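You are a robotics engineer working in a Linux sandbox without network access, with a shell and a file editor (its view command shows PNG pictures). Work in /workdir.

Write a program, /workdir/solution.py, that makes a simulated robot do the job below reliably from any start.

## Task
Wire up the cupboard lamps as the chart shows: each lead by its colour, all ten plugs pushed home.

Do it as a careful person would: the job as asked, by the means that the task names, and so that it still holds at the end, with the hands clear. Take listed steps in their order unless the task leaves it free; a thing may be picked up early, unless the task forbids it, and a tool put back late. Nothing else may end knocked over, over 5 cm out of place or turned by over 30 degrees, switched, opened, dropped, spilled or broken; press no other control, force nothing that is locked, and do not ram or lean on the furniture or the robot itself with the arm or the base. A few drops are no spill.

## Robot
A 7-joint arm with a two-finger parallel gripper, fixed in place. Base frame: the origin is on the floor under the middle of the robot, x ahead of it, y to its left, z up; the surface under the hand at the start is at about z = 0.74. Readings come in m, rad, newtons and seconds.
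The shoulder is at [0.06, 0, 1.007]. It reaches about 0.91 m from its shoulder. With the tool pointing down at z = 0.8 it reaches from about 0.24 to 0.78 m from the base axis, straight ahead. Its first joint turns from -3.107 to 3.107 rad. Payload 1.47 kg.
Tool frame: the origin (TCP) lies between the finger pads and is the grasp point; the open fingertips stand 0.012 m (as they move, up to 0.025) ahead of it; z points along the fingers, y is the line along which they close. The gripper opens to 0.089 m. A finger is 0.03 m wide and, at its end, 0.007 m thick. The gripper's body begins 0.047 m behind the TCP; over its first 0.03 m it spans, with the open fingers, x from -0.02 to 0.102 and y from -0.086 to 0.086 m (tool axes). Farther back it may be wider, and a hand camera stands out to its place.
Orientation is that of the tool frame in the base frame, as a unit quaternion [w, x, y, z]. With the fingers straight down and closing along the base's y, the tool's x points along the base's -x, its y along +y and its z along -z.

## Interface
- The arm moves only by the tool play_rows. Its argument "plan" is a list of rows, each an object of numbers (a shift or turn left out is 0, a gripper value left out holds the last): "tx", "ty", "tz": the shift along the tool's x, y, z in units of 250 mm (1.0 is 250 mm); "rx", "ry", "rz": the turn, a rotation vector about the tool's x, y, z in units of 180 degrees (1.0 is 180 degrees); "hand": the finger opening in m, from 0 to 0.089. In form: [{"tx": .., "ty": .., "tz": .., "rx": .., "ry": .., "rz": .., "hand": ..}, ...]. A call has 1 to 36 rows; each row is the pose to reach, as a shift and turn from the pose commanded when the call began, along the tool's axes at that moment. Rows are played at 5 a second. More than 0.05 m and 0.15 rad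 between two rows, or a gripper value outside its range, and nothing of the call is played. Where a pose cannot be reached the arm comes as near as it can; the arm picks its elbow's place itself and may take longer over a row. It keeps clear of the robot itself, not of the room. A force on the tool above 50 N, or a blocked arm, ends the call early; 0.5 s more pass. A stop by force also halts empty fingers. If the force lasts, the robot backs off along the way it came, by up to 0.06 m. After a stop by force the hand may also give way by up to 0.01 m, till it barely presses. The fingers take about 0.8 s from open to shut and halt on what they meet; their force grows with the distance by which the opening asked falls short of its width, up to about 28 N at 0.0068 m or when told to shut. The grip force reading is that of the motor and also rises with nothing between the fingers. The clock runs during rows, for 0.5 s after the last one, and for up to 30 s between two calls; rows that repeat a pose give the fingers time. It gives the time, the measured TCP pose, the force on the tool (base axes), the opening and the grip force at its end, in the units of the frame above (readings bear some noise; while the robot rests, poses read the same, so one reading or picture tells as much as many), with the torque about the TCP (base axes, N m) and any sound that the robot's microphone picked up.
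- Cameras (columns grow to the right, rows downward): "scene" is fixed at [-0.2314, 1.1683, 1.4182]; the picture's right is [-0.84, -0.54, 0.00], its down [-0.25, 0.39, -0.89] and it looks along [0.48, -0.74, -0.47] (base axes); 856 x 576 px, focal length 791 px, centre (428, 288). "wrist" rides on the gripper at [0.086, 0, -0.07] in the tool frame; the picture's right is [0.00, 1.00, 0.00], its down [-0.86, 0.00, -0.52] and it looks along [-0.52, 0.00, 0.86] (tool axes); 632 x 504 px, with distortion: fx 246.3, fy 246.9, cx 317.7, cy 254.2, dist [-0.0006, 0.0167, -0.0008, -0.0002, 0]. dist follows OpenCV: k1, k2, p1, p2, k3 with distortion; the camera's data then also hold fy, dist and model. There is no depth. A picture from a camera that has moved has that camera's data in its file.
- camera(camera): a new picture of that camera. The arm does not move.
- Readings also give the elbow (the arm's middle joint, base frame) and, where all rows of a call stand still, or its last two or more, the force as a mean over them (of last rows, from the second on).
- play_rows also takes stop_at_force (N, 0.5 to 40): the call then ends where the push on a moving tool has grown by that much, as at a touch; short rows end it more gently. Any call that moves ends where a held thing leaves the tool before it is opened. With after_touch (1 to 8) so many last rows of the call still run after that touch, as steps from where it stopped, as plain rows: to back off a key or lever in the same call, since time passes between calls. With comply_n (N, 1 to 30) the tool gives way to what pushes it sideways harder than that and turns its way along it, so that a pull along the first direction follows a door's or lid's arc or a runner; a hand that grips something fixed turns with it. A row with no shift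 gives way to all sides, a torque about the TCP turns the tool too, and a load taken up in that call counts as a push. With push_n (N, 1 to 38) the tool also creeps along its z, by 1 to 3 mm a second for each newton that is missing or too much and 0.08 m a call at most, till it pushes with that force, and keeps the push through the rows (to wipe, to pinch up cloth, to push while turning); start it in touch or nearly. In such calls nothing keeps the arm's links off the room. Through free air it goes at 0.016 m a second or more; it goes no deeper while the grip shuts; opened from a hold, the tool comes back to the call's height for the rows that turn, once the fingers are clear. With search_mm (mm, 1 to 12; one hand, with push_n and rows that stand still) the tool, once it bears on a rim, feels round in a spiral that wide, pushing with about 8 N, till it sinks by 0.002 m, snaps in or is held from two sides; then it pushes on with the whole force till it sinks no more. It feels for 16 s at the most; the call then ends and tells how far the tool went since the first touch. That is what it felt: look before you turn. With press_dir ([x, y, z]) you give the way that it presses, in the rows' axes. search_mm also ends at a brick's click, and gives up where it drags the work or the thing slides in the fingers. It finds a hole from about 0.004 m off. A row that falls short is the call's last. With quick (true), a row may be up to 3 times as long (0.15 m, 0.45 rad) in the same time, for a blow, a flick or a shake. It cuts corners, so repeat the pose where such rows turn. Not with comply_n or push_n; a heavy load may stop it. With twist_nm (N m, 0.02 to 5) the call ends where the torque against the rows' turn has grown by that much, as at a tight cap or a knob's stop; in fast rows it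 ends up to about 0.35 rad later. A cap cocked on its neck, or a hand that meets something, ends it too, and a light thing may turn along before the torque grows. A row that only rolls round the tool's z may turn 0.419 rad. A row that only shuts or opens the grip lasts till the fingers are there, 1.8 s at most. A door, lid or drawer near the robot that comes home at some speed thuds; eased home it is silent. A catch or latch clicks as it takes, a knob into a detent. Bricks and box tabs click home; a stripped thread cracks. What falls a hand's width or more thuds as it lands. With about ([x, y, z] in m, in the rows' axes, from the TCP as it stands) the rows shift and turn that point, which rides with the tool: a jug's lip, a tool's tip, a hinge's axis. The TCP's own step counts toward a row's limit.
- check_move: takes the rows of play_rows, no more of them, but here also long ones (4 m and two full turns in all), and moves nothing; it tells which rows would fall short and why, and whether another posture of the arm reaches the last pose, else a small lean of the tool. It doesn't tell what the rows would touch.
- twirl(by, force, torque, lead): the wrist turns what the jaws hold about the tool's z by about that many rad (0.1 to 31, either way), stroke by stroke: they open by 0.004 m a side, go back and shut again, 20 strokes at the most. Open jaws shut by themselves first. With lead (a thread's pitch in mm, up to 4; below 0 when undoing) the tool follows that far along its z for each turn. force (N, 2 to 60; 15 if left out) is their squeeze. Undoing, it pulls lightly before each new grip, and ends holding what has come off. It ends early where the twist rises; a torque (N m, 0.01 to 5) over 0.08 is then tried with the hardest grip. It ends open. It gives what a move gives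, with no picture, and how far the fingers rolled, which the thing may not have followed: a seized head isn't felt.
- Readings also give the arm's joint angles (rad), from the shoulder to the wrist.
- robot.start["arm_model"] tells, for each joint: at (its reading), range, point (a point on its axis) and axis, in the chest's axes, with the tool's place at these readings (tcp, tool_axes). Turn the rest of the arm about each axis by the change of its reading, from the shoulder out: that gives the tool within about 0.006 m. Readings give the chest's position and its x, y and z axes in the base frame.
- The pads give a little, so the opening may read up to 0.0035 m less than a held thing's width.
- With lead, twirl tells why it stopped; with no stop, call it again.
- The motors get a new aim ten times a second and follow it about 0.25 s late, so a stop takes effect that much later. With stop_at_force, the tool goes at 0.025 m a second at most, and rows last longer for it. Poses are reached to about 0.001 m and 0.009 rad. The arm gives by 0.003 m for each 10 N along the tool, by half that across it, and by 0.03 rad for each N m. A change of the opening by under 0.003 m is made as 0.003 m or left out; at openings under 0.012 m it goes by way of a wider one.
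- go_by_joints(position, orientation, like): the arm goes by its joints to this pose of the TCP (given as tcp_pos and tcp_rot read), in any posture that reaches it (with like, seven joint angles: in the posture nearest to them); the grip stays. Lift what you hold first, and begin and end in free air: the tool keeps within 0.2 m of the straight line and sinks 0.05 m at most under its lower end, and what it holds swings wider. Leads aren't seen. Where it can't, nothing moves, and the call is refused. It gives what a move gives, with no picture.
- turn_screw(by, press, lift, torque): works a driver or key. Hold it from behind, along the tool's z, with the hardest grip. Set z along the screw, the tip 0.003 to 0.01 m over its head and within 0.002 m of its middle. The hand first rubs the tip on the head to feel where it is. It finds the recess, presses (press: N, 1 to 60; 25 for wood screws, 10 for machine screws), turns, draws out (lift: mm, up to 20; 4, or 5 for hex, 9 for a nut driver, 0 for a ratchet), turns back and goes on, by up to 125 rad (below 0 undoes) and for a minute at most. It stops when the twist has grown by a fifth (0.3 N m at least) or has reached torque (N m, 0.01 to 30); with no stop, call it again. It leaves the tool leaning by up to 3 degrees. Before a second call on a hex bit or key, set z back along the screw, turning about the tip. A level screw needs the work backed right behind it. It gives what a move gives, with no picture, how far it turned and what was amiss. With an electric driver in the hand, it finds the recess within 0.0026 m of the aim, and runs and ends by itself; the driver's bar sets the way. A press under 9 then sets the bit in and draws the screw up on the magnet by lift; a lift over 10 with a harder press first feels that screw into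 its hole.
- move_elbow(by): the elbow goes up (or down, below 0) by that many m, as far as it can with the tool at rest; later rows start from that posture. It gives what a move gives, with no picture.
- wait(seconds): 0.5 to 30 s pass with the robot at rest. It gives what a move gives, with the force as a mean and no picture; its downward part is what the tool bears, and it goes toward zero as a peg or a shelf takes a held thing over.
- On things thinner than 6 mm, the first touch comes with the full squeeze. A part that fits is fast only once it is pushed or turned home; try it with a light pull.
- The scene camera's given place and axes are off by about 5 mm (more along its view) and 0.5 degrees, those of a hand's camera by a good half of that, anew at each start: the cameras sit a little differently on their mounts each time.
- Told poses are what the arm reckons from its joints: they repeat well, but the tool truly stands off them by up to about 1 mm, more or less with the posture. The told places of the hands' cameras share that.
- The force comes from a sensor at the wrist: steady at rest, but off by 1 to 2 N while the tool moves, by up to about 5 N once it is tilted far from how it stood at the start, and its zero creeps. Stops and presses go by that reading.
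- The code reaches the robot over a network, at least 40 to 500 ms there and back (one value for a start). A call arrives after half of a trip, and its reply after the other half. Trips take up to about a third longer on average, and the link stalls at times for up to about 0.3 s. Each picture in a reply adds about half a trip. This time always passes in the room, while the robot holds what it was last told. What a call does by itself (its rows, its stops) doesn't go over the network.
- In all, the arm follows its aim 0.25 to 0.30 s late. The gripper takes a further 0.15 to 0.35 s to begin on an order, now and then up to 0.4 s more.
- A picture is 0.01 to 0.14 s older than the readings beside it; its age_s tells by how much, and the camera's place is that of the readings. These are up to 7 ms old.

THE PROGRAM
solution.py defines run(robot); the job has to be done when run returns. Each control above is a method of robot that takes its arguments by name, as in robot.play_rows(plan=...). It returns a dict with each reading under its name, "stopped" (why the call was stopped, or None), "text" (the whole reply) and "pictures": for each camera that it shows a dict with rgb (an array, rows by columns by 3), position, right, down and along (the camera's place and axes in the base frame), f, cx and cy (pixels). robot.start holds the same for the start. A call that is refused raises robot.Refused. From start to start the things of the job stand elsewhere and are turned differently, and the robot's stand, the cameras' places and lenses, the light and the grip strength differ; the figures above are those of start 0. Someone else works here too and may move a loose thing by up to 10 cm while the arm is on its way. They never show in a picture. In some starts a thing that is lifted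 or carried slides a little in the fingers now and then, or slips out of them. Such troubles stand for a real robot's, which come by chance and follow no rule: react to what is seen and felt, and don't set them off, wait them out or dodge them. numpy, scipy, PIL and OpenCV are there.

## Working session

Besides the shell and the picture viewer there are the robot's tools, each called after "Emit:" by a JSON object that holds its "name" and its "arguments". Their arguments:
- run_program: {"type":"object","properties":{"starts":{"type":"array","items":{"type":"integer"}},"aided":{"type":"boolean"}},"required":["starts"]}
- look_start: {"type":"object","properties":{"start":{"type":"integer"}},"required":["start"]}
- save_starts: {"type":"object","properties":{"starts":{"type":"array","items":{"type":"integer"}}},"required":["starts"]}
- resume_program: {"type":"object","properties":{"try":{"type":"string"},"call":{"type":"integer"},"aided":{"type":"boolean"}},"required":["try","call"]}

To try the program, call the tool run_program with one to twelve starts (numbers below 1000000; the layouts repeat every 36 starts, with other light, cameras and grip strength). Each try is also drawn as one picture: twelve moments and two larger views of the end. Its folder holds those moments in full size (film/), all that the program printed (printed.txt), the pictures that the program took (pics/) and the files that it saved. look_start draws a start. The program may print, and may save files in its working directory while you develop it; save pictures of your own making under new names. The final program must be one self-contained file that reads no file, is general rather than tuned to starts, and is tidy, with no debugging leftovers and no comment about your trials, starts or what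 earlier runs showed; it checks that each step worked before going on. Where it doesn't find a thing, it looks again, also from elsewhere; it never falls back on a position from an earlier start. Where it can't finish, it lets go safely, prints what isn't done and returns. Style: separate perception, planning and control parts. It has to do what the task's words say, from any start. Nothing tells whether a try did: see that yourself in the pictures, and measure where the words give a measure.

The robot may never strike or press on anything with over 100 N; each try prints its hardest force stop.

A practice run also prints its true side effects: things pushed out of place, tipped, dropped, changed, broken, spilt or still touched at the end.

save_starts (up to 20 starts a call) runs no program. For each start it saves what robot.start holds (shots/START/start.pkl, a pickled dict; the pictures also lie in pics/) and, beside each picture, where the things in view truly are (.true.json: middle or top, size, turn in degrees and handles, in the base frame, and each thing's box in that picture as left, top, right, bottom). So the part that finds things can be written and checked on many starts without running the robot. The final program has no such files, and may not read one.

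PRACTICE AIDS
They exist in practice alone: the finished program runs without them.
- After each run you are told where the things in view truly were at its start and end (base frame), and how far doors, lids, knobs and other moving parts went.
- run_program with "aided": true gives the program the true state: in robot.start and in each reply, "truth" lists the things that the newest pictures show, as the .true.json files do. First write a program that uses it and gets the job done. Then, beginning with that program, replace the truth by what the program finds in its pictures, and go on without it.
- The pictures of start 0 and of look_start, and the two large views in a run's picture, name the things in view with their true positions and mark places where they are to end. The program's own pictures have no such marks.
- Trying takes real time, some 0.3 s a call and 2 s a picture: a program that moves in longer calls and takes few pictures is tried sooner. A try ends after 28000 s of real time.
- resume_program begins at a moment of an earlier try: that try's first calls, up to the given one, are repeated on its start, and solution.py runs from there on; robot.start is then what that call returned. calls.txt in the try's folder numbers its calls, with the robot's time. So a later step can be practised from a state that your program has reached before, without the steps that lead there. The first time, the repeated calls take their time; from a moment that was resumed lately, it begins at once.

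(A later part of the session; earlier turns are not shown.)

```bash
cd /workdir && cat src/40_plan.py src/50_work.py
```

```text
# ======================================================================================
# Planning: the arm's reach and the hand's room
# ======================================================================================

FINGERS_DOWN = np.diag([1.0, -1.0, -1.0])
CAMERA_PLACE = np.array([0.086, 0.0, -0.07])
CAMERA_TILT = np.radians(31)


def tool_axes(yaw, roll=0.0, pitch=0.0):
    """Fingers down with the camera's side towards `yaw`; a pitch leans the fingers that way."""
    return turn([0, 0, yaw]) @ turn([roll, 0, 0]) @ turn([0, -pitch, 0]) @ FINGERS_DOWN


class Kinematics:
    """The arm's joints, solved with the elbow up over the line from the shoulder to the wrist."""

    FREE = np.array([1, 1, 0, 1, 1, 1, 1])

    def __init__(self, start):
        model = start["arm_model"]
        chest = Frame(np.array(start["chest position"]), np.array(start["chest axes"]).T)
        self.zero = np.array(model["at"])
        self.points, self.axes = chest.out(model["point"]), unit(np.array(model["axis"]) @ chest.R.T)
        axes = Rotation.from_matrix(chest.R @ np.array(model["tool_axes"]).T).as_matrix()
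        self.tool = Frame(chest.out(model["tcp"]), axes)
        self.shoulder = self.points[1]
        self.limits = np.array(model["range"]) + [0.05, -0.05]
        self.limits[3, 0] = 0.68  # the elbow stays bent
        self.limits[5, 0] = 0.12  # the wrist stays bent

    def bearing(self, point):
        return np.arctan2(point[1] - self.shoulder[1], point[0] - self.shoulder[0])

    def forward(self, joints):
        moved, points, axes = Frame(np.zeros(3), np.eye(3)), [], []
        for point, axis, change in zip(self.points, self.axes, joints - self.zero):
            points.append(moved.out(point))
            axes.append(moved.R @ axis)
            rotation = turn(axis * change)
            moved = moved @ Frame(point - rotation @ point, rotation)
        return moved @ self.tool, np.array(points), np.array(axes)

    def solve(self, pose):
        """Joint angles for this tool pose, or None if it is out of easy reach."""
        if np.linalg.norm(pose.out([0, 0, -0.247]) - self.shoulder) > 0.73:
            return None
        _, _, _, yaw, _, _ = self.coordinates(pose)
        bearing = self.bearing(pose.p)
        joints = np.array([bearing, 0, 0, 2.0, 0, 1.1, np.clip(bearing - yaw, -3.0, 3.0)])
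        for _ in range(25):
            miss, change = self._correction(joints, pose, self.FREE)
            if miss < 3e-4:
                return joints if np.all(between(joints, *self.limits.T)) else None
            joints += change * min(1.0, 0.5 / np.abs(change).max())
        return None

    def follow(self, poses):
        """The places of the elbow and the wrist on the way through close-set poses, as the joints turn least."""
        joints, places = self.solve(poses[0]), []
        for pose in poses:
            for _ in range(2):
                joints += self._correction(joints, pose, np.ones(7))[1]
            places.extend(self.forward(joints)[1][[3, 5]])
        return np.array(places)

    def _correction(self, joints, pose, free):
        """How far the tool is from the pose, and the least turn of the free joints towards it."""
        tool, points, axes = self.forward(joints)
        error = np.r_[pose.p - tool.p, 0.3 * tool.R @ turn_between(tool.R, pose.R)]
        jacobian = np.r_[np.cross(axes, tool.p - points).T, 0.3 * axes.T] * free
        return np.linalg.norm(error), jacobian.T @ np.linalg.solve(jacobian @ jacobian.T + 1e-4 * np.eye(6), error)

    def coordinates(self, pose):
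        """Place, yaw, roll and pitch; between two of these the last joint never meets its end."""
        yaw, roll, pitch = Rotation.from_matrix(pose.R @ FINGERS_DOWN).as_euler("ZXY")
        bearing = self.bearing(pose.p)
        return np.r_[pose.p, bearing + wrap(yaw - bearing), roll, -pitch]

    def blend(self, a, b, shares):
        """Poses on the way from a to b."""
        first, last = self.coordinates(a), self.coordinates(b)
        return [Frame(c[:3], tool_axes(*c[3:])) for c in first + np.outer(shares, last - first)]


@lru_cache(maxsize=1)
def hand_points():
    """Points all over the gripper's surface, densest on the fingers."""
    points = []
    for part in hand_parts(OPENING):
        count = 7 if part[:, 2].max() > 0 else 5
        shares = np.linspace(0, 1, count)
        for level in shares:
            a, b, c, d = part[:4] + level * (part[4:] - part[:4])
            for u, v in product(shares, repeat=2):
                if level == 0 or u in (0, 1) or v in (0, 1):
                    points.append((1 - v) * (a + u * (b - a)) + v * (d + u * (c - d)))
    return np.array(points)


def clearance(poses, boxes):
    """The least distance of the gripper from the boxes, over these poses."""
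    points = np.concatenate([pose.out(hand_points()) for pose in poses])
    return min((box.distance(points).min() for box in boxes), default=np.inf)


def plan_view(kinematics, boxes, eye, target, yaws):
    """A tool pose with the camera at or near the eye and the target in open sight, or None.

    `yaws` are the preferred directions of the camera's side of the hand.
    """
    eye, target = np.array(eye, float), np.array(target, float)
    outward = kinematics.bearing(eye)
    easy = kinematics.shoulder + 0.5 * np.array([np.cos(outward), np.sin(outward), 0])
    for give in (0.0, 0.03, 0.06, 0.1, 0.15):
        place = eye + give * unit(np.r_[(easy - eye)[:2], 1e-6]) + UP * give / 2
        for yaw, pitch in product([*yaws, outward], (0.0, 0.25, 0.5, 0.75, 1.0, 1.25, -0.25)):
            axes = tool_axes(yaw, 0, pitch)
            pose = Frame(place - axes @ CAMERA_PLACE, axes)
            back, side, ahead = (target - place) @ axes @ turn([0, -CAMERA_TILT, 0]) * [-1, 1, 1]
            if not (between(back, -0.72 * ahead, 0.0) and abs(side) < 0.95 * ahead):
                continue
            if (pose.out(hand_points())[:, 2].min() > TABLE_Z + 0.05
                    and clearance([pose], boxes) > 0.015 and kinematics.solve(pose) is not None):
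                return pose
    return None


def raised(pose, height):
    return pose.shifted(UP * max(0.0, height - pose.p[2]))


def swing_is_free(kinematics, bench, joints, goal):
    """Whether the hand stays clear when all joints turn evenly from these angles to those of the goal."""
    last = kinematics.solve(goal)
    if last is None:
        return False
    poses = [kinematics.forward(angles)[0] for angles in np.linspace(joints, last, 15)]
    lowest = min(pose.out(hand_points())[:, 2].min() for pose in poses)
    return lowest > TABLE_Z + 0.075 and clearance(poses, bench.boxes()) > 0.025


def plan_travel(kinematics, bench, start, goal):
    """Waypoints that take the empty hand from one pose to another, over the rail and round the chart."""
    def free(route):
        poses = [pose for a, b in zip([start] + route, route) for pose in kinematics.blend(a, b, np.linspace(0, 1, 7))]
        return clearance(poses, bench.boxes()) >= min(0.015, at_ends - 0.001)

    at_ends = clearance([start, goal], bench.boxes())
    low = TABLE_Z + 0.085
    routes = [[raised(start, height), raised(goal, height), goal] for height in (low, low + 0.05)]
    if bench.rail is not None:
        def over_rail(pose):
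            along, depth, _ = bench.rail.into(pose.p)
            return raised(pose, low + 0.06).shifted(-bench.rail.R[:, 1] * max(0.0, depth - 0.02))
        routes.append([raised(start, low + 0.06), over_rail(start), over_rail(goal), raised(goal, low + 0.06), goal])
    return next(filter(free, routes), routes[-1])


# ======================================================================================
# Planning: grasps, the order of work and where loose ends are laid
# ======================================================================================

STANDOFF = 0.016  # how far from home a plug waits in front of its socket
CARRY = 0.04  # how far above the sockets it is carried
HOVER = 0.055  # how far the hand stands back from a grasp
BEND = 0.035  # radius with which a cord droops
FOREARM = 0.15  # how far the forearm bulges from the line through the elbow and the wrist
LEANS = [(0, 0), (0.18, 0), (0.32, 0), (0, 0.13), (0, -0.13), (0.2, 0.15), (0.2, -0.15), (0, 0.24), (0, -0.24),
         (-0.2, 0), (0.32, 0.24), (0.32, -0.24), (-0.2, 0.24), (-0.2, -0.24), (0.5, 0), (-0.4, 0)]  # pitch, roll


@dataclass
class Grasp:
    tool: Frame  # where the jaws close
    held: Frame  # the plug in the tool's frame
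    cost: float

    def hover(self):
        return self.tool.offset((0, 0, -HOVER))


@dataclass
class Landing:
    socket: str  # for the lead's first plug
    frame: Frame  # where its second plug is laid
    cost: float


@dataclass
class Route:
    """How a held plug gets to its socket: tool poses on which its cord may catch, and those that follow."""
    socket: str
    seat: Frame
    wary: list
    free: list


@dataclass
class Tug:
    poses: list  # in which a pinched cord is drawn ever farther
    way: float  # 1 if that drags the chart to its right, -1 to its left
    rest: Frame  # where the cord is laid down, if this tug is the last


@dataclass
class Rocking:
    """How a pinched cord is worked loose."""
    grasp: Grasp
    tugs: tuple


def fingertips():
    """The corners of the fingertips, open and shut on a plug."""
    return np.array([(x, side * (opening / 2 + out), fingertip_z(opening)) for x in (-0.015, 0.015)
                     for side in (-1, 1) for opening in (OPENING, 2 * PLUG_HALF) for out in (0, 0.007)])


def grasp_pose(frame, pitch, roll, floor):
    """The tool pose and the held plug's frame, with the fingers `floor` above the plug's underside.

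    The fingers stay behind the plug's front, so that it can go all the way home.
    """
    yaw = heading(frame.R[:, 0])
    plug = Frame(frame.p, turn([0, 0, yaw]) @ turn([roll, 0, 0]))
    axes = tool_axes(yaw, roll, pitch)
    behind = 0.006 + 0.03 * max(0.0, -pitch)
    tool = Frame(plug.out([-behind, 0, 0]) - axes[:, 2] * fingertip_z(OPENING), axes)
    lowest = tool.out(fingertips())[:, 2].min()
    tool = tool.shifted(plug.R[:, 2] * (frame.p[2] - PLUG_HALF + floor - lowest) / np.cos(roll))
    return tool, tool.inverse() @ plug


def clutter(frame, taken):
    """The area (cm²) that other things take where the fingers come down beside a plug."""
    along, across, _ = frame.into(taken).T
    return (between(along, -0.023, 0.011) & between(np.abs(across), 0.0095, 0.0195)).sum() * (100 * TableMap.STEP) ** 2


def before_seat(seat, held, back=STANDOFF, height=CARRY):
    """The tool pose with the held plug this far in front of and above its seat."""
    return seat.offset((-back, 0, 0)).shifted(UP * height) @ held.inverse()


def plan_insertion(kinematics, bench, socket, held):
    """The plug's frame when home, rolled as far as the arm's reach needs; None if it is out of reach."""
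    for roll in (0, 0.12, -0.12, 0.24, -0.24, 0.36, -0.36, 0.5, -0.5):
        seat = bench.seat(socket).offset(rotvec=(roll, 0, 0))
        if all(kinematics.solve(pose) is not None for pose in (before_seat(seat, held, -0.004, 0.0), before_seat(seat, held))):
            return seat
    return None


def plan_grasp(kinematics, bench, frame, taken, others, sockets):
    """The most upright grasp of a lying plug that has room and that reaches one of the sockets, or None."""
    crowd = clutter(frame, taken)
    floor = 0.0045 if crowd > 0.12 else 0.001
    boxes = [plug_box(other.frame) for other in others if np.linalg.norm(other.frame.p - frame.p) > 0.008]
    for pitch, roll in LEANS:
        tool, held = grasp_pose(frame, pitch, roll, floor if roll == 0 else min(floor, 0.003))
        grasp = Grasp(tool, held, 3 * abs(pitch) + 10 * abs(roll) + 2 * min(crowd, 1.5))
        way = [tool, tool.offset((0, 0, -0.025)), grasp.hover()]
        if (clearance(way, bench.boxes()) > 0.002 and clearance(way, boxes) > 0.0005
                and all(kinematics.solve(pose) is not None for pose in way[::2])
                and any(plan_insertion(kinematics, bench, socket, held) for socket in sockets)):
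            return grasp
    return None


def plan_regrip(kinematics, bench, socket, gap):
    """The grasp of a plug that stands out of its socket by the gap, and that plug's frame when home; or None."""
    for pitch in (0.0, 0.18, 0.32):
        _, held = grasp_pose(bench.seat(socket), pitch, 0.0, 0.001)
        seat = plan_insertion(kinematics, bench, socket, held)
        if seat is not None:
            return Grasp(seat.offset((-gap, 0, 0)) @ held.inverse(), held, pitch), seat
    return None


def loop_distance(bench, colour, sockets, points):
    """How far points lie from the curve in which a lead will hang between its sockets."""
    a, b = sorted(SOCKETS[socket] for socket in sockets)
    cord, span = LEAD_LENGTH[colour] + 2 * PLUG_TAIL, b - a
    sag = 0.5 * np.sqrt(max(cord ** 2 - span ** 2, 0.0))
    angles = np.linspace(0, np.pi, 40)
    curve = np.c_[a + span * (1 - np.cos(angles)) / 2, -0.038 - 0.7 * sag * np.sin(angles)]
    local = bench.rail.into(np.reshape(points, (-1, 3)))[:, :2]
    return np.linalg.norm(local[:, None] - curve, axis=2).min(axis=1)


def room_around(frame, taken):
    """How far the nearest other thing is from a plug lying here."""
    return plug_box(frame).distance(np.c_[taken[:, :2], np.full(len(taken), frame.p[2])]).min(initial=1.0)


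def plan_landings(kinematics, bench, colour, sockets, taken, others):
    """The best places for a lead's second plug to wait in, while its first is in a socket."""
    options = []
    for (first, second), angle in product((sockets, sockets[::-1]), np.radians(np.arange(3, 62, 3))):
        side = np.sign(SOCKETS[second] - SOCKETS[first])

        def lying(root, slack, straightening):
            way, axis = (np.array([side * np.cos(a), -np.sin(a), 0]) for a in (angle, angle - straightening))
            place = np.array([SOCKETS[first], -root, PLUG_HALF]) + way * (LEAD_LENGTH[colour] - slack)
            return bench.rail.offset(place, (0, 0, heading(axis)))

        laid, settled = lying(0.05, 0.04, 0.0), lying(0.072, 0.066, 0.2)  # the cord's bend at the socket shifts it
        rooms = np.array([room_around(settled, taken), -bench.rail.into(laid.p)[1] - 0.05,
                          bench.table_margin(settled.p) - 0.02])
        if rooms[1:].min() > 0.01:
            crowd = sum(np.exp(-plug_box(settled).distance(other.frame.p) / 0.025) for other in others)
            options.append((np.exp(-rooms / 0.022).sum() + 3 * crowd, first, second, laid, settled))
    landings = []
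    for cost, first, second, laid, settled in sorted(options, key=lambda option: option[0]):
        if sum(landing.socket == first for landing in landings) < 4:
            grasp = plan_grasp(kinematics, bench, settled, taken[:0], [], [second])
            if grasp is not None and grasp.cost < 1.5:
                landings.append(Landing(first, laid, cost + 0.3 * grasp.cost))
    return sorted(landings, key=lambda landing: landing.cost)


def hanging(colour, spot, yaw, pitch):
    """The frame of a held plug when the tip of the lead's other plug hangs at the spot."""
    back = -PLUG_TAIL * np.cos(pitch) + BEND * (1 - np.sin(pitch))
    drop = LEAD_LENGTH[colour] - PLUG_TAIL * np.sin(pitch) + BEND * (np.cos(pitch) + pitch - np.pi / 2)
    level = Frame(spot, turn([0, 0, yaw]))
    return level.offset((back, 0, drop), (0, -pitch, 0))


def passable(kinematics, bench, *way):
    """Whether the hand can go through these poses, clear of what stands on the bench."""
    poses = [pose for a, b in zip(way, way[1:]) for pose in kinematics.blend(a, b, np.linspace(1, 0.2, 5))]
    return all(kinematics.solve(pose) is not None for pose in poses) and clearance(poses, bench.boxes()) > 0.008


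def forearm_has_room(kinematics, bench, *way):
    """Whether the elbow and the wrist, which swing wide on a long way, keep the forearm off the walls."""
    places = kinematics.follow([pose for a, b in zip(way, way[1:]) for pose in kinematics.blend(a, b, np.linspace(0, 1, 15))])
    return min(wall.distance(places).min() for wall in bench.walls()) > FOREARM


def plan_rocking(kinematics, bench, pinch):
    """How to walk a pinched cord along the chart's foot and out at its corner; or None.

    A steady pull only drags the chart. So the cord is taken close by, and tugged by turns up and beyond the corner
    and low and away from it.
    """
    chart, half, side, along = bench.chart, CHART_WIDTH / 2, np.sign(pinch.along), abs(pinch.along)
    tips = Frame(np.array([0, 0, fingertip_z(OPENING)]), FINGERS_DOWN)

    def leaning(frame, lean):
        """The tool pose with the fingertips at this frame, leaning away from the robot."""
        return Frame(frame.p, turn(-lean * turn(UP * kinematics.bearing(frame.p))[:, 1]) @ frame.R) @ tips.inverse()

    def stroke(origin, lines):
        """Tool poses along the first of these lines of places that the hand can follow, coming from the origin."""
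        for line, lean in product(lines, (0.0, 0.15, 0.3, 0.45, 0.6)):
            poses = [leaning(chart.offset((side * x, y, z), UP * np.pi * (side < 0)), lean) for x, y, z in line]
            if passable(kinematics, bench, origin, poses[0], poses[-1], origin):
                return poses
        return None

    ranges = [np.arange(0.0, most, 0.011) for most in (0.24, 0.2, 0.16, 0.12)]
    for aside, lean, spot in product((0.0, 0.006), (0.0, 0.12, 0.24), pinch.cord):
        grasp = Grasp(leaning(spot.shifted(UP * 0.009 * lean - chart.R[:, 1] * aside), lean), tips, lean)
        if kinematics.solve(grasp.tool) is None or clearance([grasp.tool], bench.boxes()) < 0.0:
            continue
        length = np.linalg.norm(spot.p - chart.out([pinch.along, 0, 0]))
        high = stroke(grasp.hover(), [[(along + 0.6 * length + step, -0.005, 0.8 * length - 0.01) for step in steps]
                                      for steps in ranges])
        low = high and stroke(high[0], [[(along - length - step, -0.033, 0.02) for step in steps] for steps in ranges[1:]])
        beyond = low and stroke(high[-1], [[(half + 0.05, y, 0.012)] for y in (-0.03, -0.015, 0.0)])
        before = beyond and stroke(low[-1], [[(along - 0.9 * length, y, 0.012)] for y in (-0.055, -0.045, -0.033)])
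        if before:
            return Rocking(grasp, (Tug(high, side, beyond[0]), Tug(low, -side, before[0])))
    return None


def plan_lay(kinematics, bench, colour, start, held, tail, landings):
    """The route that lifts a lead clear, moves it over a landing and lays it out towards its socket; or None.

    `tail` is where its other plug lies, if that is known.
    """
    free = partial(passable, kinematics, bench)
    behind_rail = tail is None or max(bench.rail.into(start.p)[1], bench.rail.into(tail)[1]) > 0
    if tail is None:
        tail = (start @ held).out([-LEAD_LENGTH[colour] / 2, 0, 0])
    along, depth, _ = bench.rail.into((2 * start.p + tail) / 3)
    if bench.rail.into(start.p)[1] > 0:
        origin = bench.rail.out([along, RAIL_DEPTH[1] + 0.04, 0.1])
    else:
        origin = bench.rail.out([along, np.clip(depth, bench.top[0][1] + 0.09, -0.08), 0.1 if behind_rail else 0.04])
    inward = unit((kinematics.shoulder - start.p) * [1, 1, 0])
    rises = [start.shifted(UP * up + inward * near) for near, up in product((0.0, 0.03), (0.05, 0.12))]
    rises += [Frame(rises[-1].p, tool_axes(kinematics.bearing(start.p), 0, 0.7))]
    rises = [rise for rise in rises if free(start, rise)]
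    for landing in landings:
        seat = plan_insertion(kinematics, bench, landing.socket, held)
        spot = landing.frame.out([PLUG_TIP, 0, 0])
        stages = [origin, np.r_[spot[:2], origin[2]], spot]
        yaws = (heading(-landing.frame.R[:, 0]), heading(bench.rail.R[:, 1]), kinematics.bearing(spot), None)
        for pitch, yaw in product((0, 0.5, 0.9, 1.3), yaws if seat else ()):
            hangs = [hanging(colour, stage, kinematics.bearing(stage) if yaw is None else yaw, pitch) @ held.inverse()
                     for stage in stages]
            if kinematics.solve(hangs[0]) is not None and free(*hangs, before_seat(seat, held)):
                rise = next((rise for rise in rises if free(rise, hangs[0])), None)
                if rise is not None and forearm_has_room(kinematics, bench, start, rise, *hangs, before_seat(seat, held)):
                    return Route(landing.socket, seat, [rise, hangs[0]], [*hangs[1:], before_seat(seat, held)])
    return None


def plan_carry(kinematics, bench, socket, start, held):
    """The route of a lead's second plug to its socket, or None."""
    seat = plan_insertion(kinematics, bench, socket, held)
    if seat is None:
        return None
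    goal = before_seat(seat, held)
    return Route(socket, seat, [raised(start, goal.p[2]), goal], [])


def plan_parking(kinematics, bench, socket, held, taken):
    """The tool pose at which a held plug lies on the table near a socket, with as much room as may be."""
    options = []
    for shift, depth in product(np.arange(-0.06, 0.061, 0.015), np.arange(0.055, 0.13, 0.015)):
        frame = bench.rail.offset((SOCKETS[socket] + shift, -depth, PLUG_HALF), (0, 0, np.pi / 2))
        tool = frame @ held.inverse()
        awkward = clearance([tool], bench.boxes()) < 0.004 or kinematics.solve(tool) is None
        cost = np.exp(-room_around(frame, taken) / 0.015) + 3 * np.hypot(shift, depth - 0.07) + 10 * awkward
        options.append((cost, tool))
    return min(options, key=lambda option: option[0])[1]


class Chooser:
    """Picks the plug to take next, from those in sight, and plans its route."""

    def __init__(self, kinematics, bench, wiring, front, plugs):
        self.kinematics, self.bench, self.wiring, self.front, self.plugs = kinematics, bench, wiring, front, plugs
        self.planned = {}  # colour: landings

    def free_sockets(self, colour):
        return [socket for socket in self.wiring[colour] if socket not in self.bench.plugged]

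    def landings(self, colour):
        if colour not in self.planned:
            others, taken = [plug for plug in self.plugs if plug.colour != colour], self.front.taken(but=colour)
            self.planned[colour] = plan_landings(self.kinematics, self.bench, colour, self.wiring[colour], taken, others)
        return self.planned[colour]

    def route(self, plug, start, held):
        """The route of this plug, lifted to the tool pose `start`; or None."""
        sockets = self.free_sockets(plug.colour)
        if len(sockets) == 1:
            return plan_carry(self.kinematics, self.bench, sockets[0], start, held)
        tail = next((other.frame.p for other in self.plugs if other.colour == plug.colour and other is not plug), None)
        return plan_lay(self.kinematics, self.bench, plug.colour, start, held, tail, self.landings(plug.colour))

    def choose(self, candidates, taken, misses):
        """Begun leads come first, then short ones that have room to be laid and that will cover nothing."""
        ranked = []
        for plug in candidates:
            sockets = self.free_sockets(plug.colour)
            grasp = plan_grasp(self.kinematics, self.bench, plug.frame, taken, self.plugs, sockets)
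            if grasp is None or (len(sockets) == 2 and not self.landings(plug.colour)):
                continue
            cost = grasp.cost + 3 * misses(plug) + 10 * max(0.72 - plug.match, 0.0)
            if len(sockets) == 2:
                others = [other.frame.p for other in self.plugs if other.colour != plug.colour]
                covered = (loop_distance(self.bench, plug.colour, sockets, others) < 0.025).sum()
                cost += 20 * LEAD_LENGTH[plug.colour] + 1.5 * covered + 2 * self.landings(plug.colour)[0].cost
            ranked.append((cost, plug, grasp))
        for _, plug, grasp in sorted(ranked, key=lambda option: option[0]):
            if self.route(plug, grasp.hover(), grasp.held) is not None:
                return plug
        return None
```

```bash
cd /workdir && cat src/60_arm.py src/70_survey.py
```

```text
# ======================================================================================
# Control: the arm
# ======================================================================================

class Setback(Exception):
    """A step did not work; the job goes on from a new look."""


class Arm:
    """Moves the tool to poses in the base frame and keeps track of the commanded pose."""

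    ROW_TIME, MOST_ROWS = 0.2, 36

    def __init__(self, robot):
        self.robot = robot
        self.kinematics = Kinematics(robot.start)
        self.snaps = self.knocks = 0  # how often a plug was heard to snap home, and a hard force stopped the arm
        self._take(robot.start)
        self.aim = self.pose

    def _take(self, reply):
        w, x, y, z = reply["tcp_rot"]
        self.reply = reply
        self.pose = Frame(np.array(reply["tcp_pos"], float), Rotation.from_quat([x, y, z, w]).as_matrix())
        self.force = np.array(reply["ft_force"], float)
        self.width = float(reply["width"])
        self.joints = np.array(reply["joint angles"], float)
        self.snaps += any(line.startswith("heard") and "snap" in line for line in reply["text"].splitlines())
        self.knocks += "passed its limit" in (reply["stopped"] or "")

    def holding(self):
        """Whether the fingers are shut on something as wide as a plug."""
        return between(self.width, 0.0095, 0.016)

    def holding_cord(self):
        return between(self.width, 0.0005, 0.008)

    def _play(self, poses, hand=None, free=True, **options):
        """Play one row for each pose; tells whether all of them were played and reached."""
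        start, rows = self.aim, []
        for pose in poses:
            values = np.r_[start.into(pose.p) / 0.25, turn_between(start.R, pose.R) / np.pi]
            rows.append(dict(zip(("tx", "ty", "tz", "rx", "ry", "rz"), values.tolist())))
            if hand is not None:
                rows[-1]["hand"] = float(hand)
        self._take(self.robot.play_rows(plan=rows, **options))
        text = self.reply["text"]
        complete = not self.reply["stopped"] and "out of reach" not in text
        if complete:
            self.aim = poses[-1]
            if free:
                self._reconcile()
        elif "on the row's line" in text and len(poses) > 1:
            way = np.array([start.p] + [pose.p for pose in poses])
            dense = np.concatenate([np.linspace(a, b, 20) for a, b in zip(way, way[1:])])
            nearest = np.argmin(np.linalg.norm(dense - self.pose.p, axis=1))
            self.aim = Frame(dense[nearest], poses[nearest // 20].R)
        else:
            self.aim = self.pose
        return complete

    def _reconcile(self):
        """In free air the tool stands where it is commanded to, but for a small scatter."""
        shift, rotvec = self.aim.into(self.pose.p), turn_between(self.aim.R, self.pose.R)
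        trust = 1.0 if np.linalg.norm(shift) > 0.002 or np.linalg.norm(rotvec) > 0.02 else 0.25
        self.aim = self.aim.offset(trust * shift, trust * rotvec)

    def move(self, *waypoints, speed=0.2, turn_rate=0.65, hand=None, gently=False, free=True, **options):
        """Go through the waypoints (m/s, rad/s); `gently` eases in and out. Tells whether it got there."""
        poses, last = [], self.aim
        for waypoint in waypoints:
            change = self.kinematics.coordinates(waypoint) - self.kinematics.coordinates(last)
            seconds = max(np.linalg.norm(change[:3]) / speed, np.linalg.norm(change[3:]) / turn_rate)
            if seconds > 0.02 or waypoint is waypoints[-1]:
                count = int(np.ceil(seconds * (1.6 if gently else 1.0) / self.ROW_TIME + 1e-6))
                shares = np.arange(1, count + 1) / count
                poses += self.kinematics.blend(last, waypoint, 0.5 - 0.5 * np.cos(np.pi * shares) if gently else shares)
                last = waypoint
        poses.append(poses[-1])
        while poses:
            count = 1
            while (count < min(len(poses), self.MOST_ROWS)
                   and np.linalg.norm(turn_between(self.aim.R, poses[count].R)) < 2.8):
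                count += 1
            if not self._play(poses[:count], hand, free and count == len(poses), **options):
                return False
            poses = poses[count:]
        return True

    def grip(self, opening):
        self._play([self.aim], opening, free=False)

    def nudge(self, aim):
        """One short row, in touch with something."""
        self._play([aim], free=False)

    def feel_for_hole(self, direction):
        """Press lightly this way and spiral till what is held sinks in."""
        self._play([self.aim] * 3, free=False, push_n=8, search_mm=7, press_dir=(direction @ self.aim.R).tolist())
        self.aim = self.pose

    def swing_to(self, pose):
        """Go by the joints, ending with the elbow up. Tells whether that was possible."""
        joints = self.kinematics.solve(pose)
        if joints is None:
            return False
        x, y, z, w = Rotation.from_matrix(pose.R).as_quat().tolist()
        try:
            self._take(self.robot.go_by_joints(position=pose.p.tolist(), orientation=[w, x, y, z], like=joints.tolist()))
        except self.robot.Refused:
            return False
        self.aim = self.pose if self.reply["stopped"] else pose
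        return not self.reply["stopped"]

    def elbow_strayed(self):
        return abs(self.joints[2]) > 0.4

    def picture(self, camera):
        return self.robot.camera(camera=camera)["pictures"][camera]


# ======================================================================================
# Control: looking
# ======================================================================================

class Eyes:
    """Takes wrist pictures from chosen places, and surveys the bench."""

    def __init__(self, arm):
        self.arm, self.bench = arm, Bench()
        self.mount = np.zeros(6)
        self.told_mounts = []

    def snap(self):
        """A view from where the hand is."""
        picture = self.arm.picture("wrist")
        told = View(picture, self.arm.pose, self.arm.width, self.bench, self.mount).told
        self.told_mounts.append(self.arm.pose.inverse() @ told)
        in_hand = Frame(np.mean([m.p for m in self.told_mounts], axis=0),
                        Rotation.from_matrix([m.R for m in self.told_mounts]).mean().as_matrix())
        return View(picture, told @ in_hand.inverse(), self.arm.width, self.bench, self.mount)

    def travel(self, pose):
        """Take the empty hand to a pose; tells whether it got there."""
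        arm = self.arm
        joints = arm.kinematics.solve(pose)
        if joints is None:
            return False
        change = np.abs(joints - arm.joints)
        if arm.elbow_strayed() or change[0] > 0.3 or change[6] > 1.0:
            self._swing_near(pose)
        if np.linalg.norm(arm.aim.p - pose.p) < 0.001 and np.linalg.norm(turn_between(arm.aim.R, pose.R)) < 0.01:
            return True
        return arm.move(*plan_travel(arm.kinematics, self.bench, arm.aim, pose), hand=OPENING)

    def _swing_near(self, pose):
        """Go by the joints to the pose or above it, if need be by way of a pose near the robot."""
        arm, kinematics = self.arm, self.arm.kinematics

        def drawn_in(pose):
            bearing = kinematics.bearing(pose.p)
            place = kinematics.shoulder + [0.36 * np.cos(bearing), 0.36 * np.sin(bearing), -0.03]
            return Frame(place, tool_axes(kinematics.coordinates(pose)[3]))

        def swing(*goals):
            return any(swing_is_free(kinematics, self.bench, arm.joints, goal) and arm.swing_to(goal) for goal in goals)

        above = [raised(pose, TABLE_Z + height) for height in (0.125, 0.18)]
        if arm.aim.p[2] < TABLE_Z + 0.12:
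            arm.move(raised(arm.aim, TABLE_Z + 0.125))
        if not swing(*above):
            if not swing(drawn_in(pose), drawn_in(arm.aim)):
                arm.move(*plan_travel(kinematics, self.bench, arm.aim, drawn_in(arm.aim)))
            swing(*above, drawn_in(pose))

    def look(self, eye, target, yaws=None):
        """A view of the target from about the eye's place, or None."""
        if yaws is None:
            yaws = [self.arm.kinematics.coordinates(self.arm.aim)[3], self.facing()]
        pose = plan_view(self.arm.kinematics, self.bench.boxes(), eye, target, yaws)
        return self.snap() if pose is not None and self.travel(pose) else None

    def look_along(self, stations, yaws=None):
        """Views for (eye, target) pairs in the rail frame, beginning at the nearer end."""
        pairs = [self.bench.rail.out(pair) for pair in stations]
        if np.linalg.norm(pairs[-1][0] - self.arm.aim.p) < np.linalg.norm(pairs[0][0] - self.arm.aim.p):
            pairs.reverse()
        return [view for view in (self.look(eye, target, yaws) for eye, target in pairs) if view is not None]

    def facing(self):
        """The yaw that points into the sockets."""
        return heading(self.bench.rail.R[:, 1])

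    def survey(self):
        """Find the rail and its sockets, the table's edges and the chart."""
        views = []
        for ahead in (0.47, 0.56, 0.38):
            views += self._look_from_above(ahead)
            self.bench.rail = None
            self.bench.rail = find_rail([view.renewed(self.mount) for view in views])
            if self.bench.rail is not None and self._measure_sockets():
                break
        else:
            raise Setback("the rail and its sockets were not found")
        views = [view.renewed(self.mount) for view in views]
        self.bench.top = find_table(views, self.bench)
        self.bench.place_chart(find_chart(views, self.bench))

    def locate_chart(self):
        for depth in (0.06, 0.0):
            views = self.look_along([((x, depth, 0.4), (x, 0.28, 0)) for x in (0.08, 0.32, 0.56)], [self.facing()])
            chart = find_chart(views, self.bench) if views else None
            if chart is not None:
                self.bench.place_chart(chart)
                return
        raise Setback("the chart was not found")

    def read_chart(self):
        """The wiring that the chart shows."""
        for attempt, eye in enumerate([(0, 0.2, 0.3), (0, 0.3, 0.25), (0.06, 0.16, 0.33), (-0.06, 0.24, 0.26)] * 2):
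            if self.bench.chart is None or attempt in (2, 4):
                self.locate_chart()
            sheet = self.bench.chart_sheet()
            view = self.look(sheet.out(eye), sheet.out([0, 0.16, 0]), [self.facing()])
            wiring = view and read_chart(view, sheet)
            if wiring:
                return wiring
        raise Setback("the chart could not be read")

    def watch_chart(self):
        """The chart's print as the fixed camera sees it now."""
        view = View(self.arm.picture("scene"), self.arm.pose, self.arm.width, self.bench, np.zeros(6))
        return chart_print(view, self.bench.chart_sheet())

    def _look_from_above(self, ahead):
        poses = [Frame(np.array([ahead, side, TABLE_Z + 0.33]), tool_axes(0, 0, CAMERA_TILT)) for side in (0.45, 0.17, -0.11)]
        poses = [pose for pose in poses if self.arm.kinematics.solve(pose) is not None]
        if self.arm.aim.p[1] < 0.17:
            poses.reverse()
        self.arm.move(raised(self.arm.aim, TABLE_Z + 0.33), hand=OPENING)
        return [self.snap() for pose in poses if self.travel(pose)]

    def _measure_sockets(self):
        """Look at the sockets with the hand turned three ways, which also shows how the camera sits."""
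        views = []
        for depth, height in ((-0.10, 0.16), (-0.12, 0.19)):
            for yaw, shift in ((1.9, -0.03), (-1.9, 0.03)):
                stations = [((x + shift, depth, height), (x, 0, SOCKET_HEIGHT)) for x in (0.07, 0.28, 0.54)]
                views += self.look_along(stations, [self.facing() + yaw, self.facing() + 0.75 * yaw])
            self.bench.rail, self.mount, sound = fit_sockets(views, self.bench.rail, self.mount)
            if sound:
                return True
        return False

    def inspect_socket(self, socket):
        """How far the plug in a socket stands out from home, seen from close by; None if it isn't there."""
        seat = self.bench.seat(socket)
        for eye in ((-0.015, 0, 0.16), (-0.03, 0.04, 0.17)):
            view = self.look(seat.out(eye), seat.p, [self.facing()])
            gap = view and socket_gap([view], self.bench, socket)
            if gap is not None:
                return gap
        return None

    def withdraw(self):
        """Leave the open hand well above the bench."""
        self.arm.move(raised(self.arm.aim, TABLE_Z + 0.2), speed=0.025, hand=OPENING, stop_at_force=10)

    def map_front(self, shift=0.0):
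        """A map of the table between the rail and the robot."""
        stations = [((x + shift, -0.04, 0.29), (x + shift, -0.11, 0)) for x in (-0.06, 0.17, 0.4, 0.63)]
        (left, front), (right, _) = self.bench.top
        return self._map(self.look_along(stations, [self.facing()]), (left, right), (front, 0.1))

    def map_back(self, shift=0.0):
        """A map of the table behind the rail."""
        self.locate_chart()
        stations = [((x + shift, 0.15, 0.3), (x + shift, 0.25, 0)) for x in (-0.02, 0.2, 0.42, 0.64)]
        (left, _), (right, back) = self.bench.top
        return self._map(self.look_along(stations, [self.facing()]), (left, right), (0.0, back))

    def _map(self, views, x_span, y_span):
        if not views:
            raise Setback("no viewpoint could be reached")
        return TableMap(views, self.bench.rail, x_span, y_span, PLUG_HALF)
```

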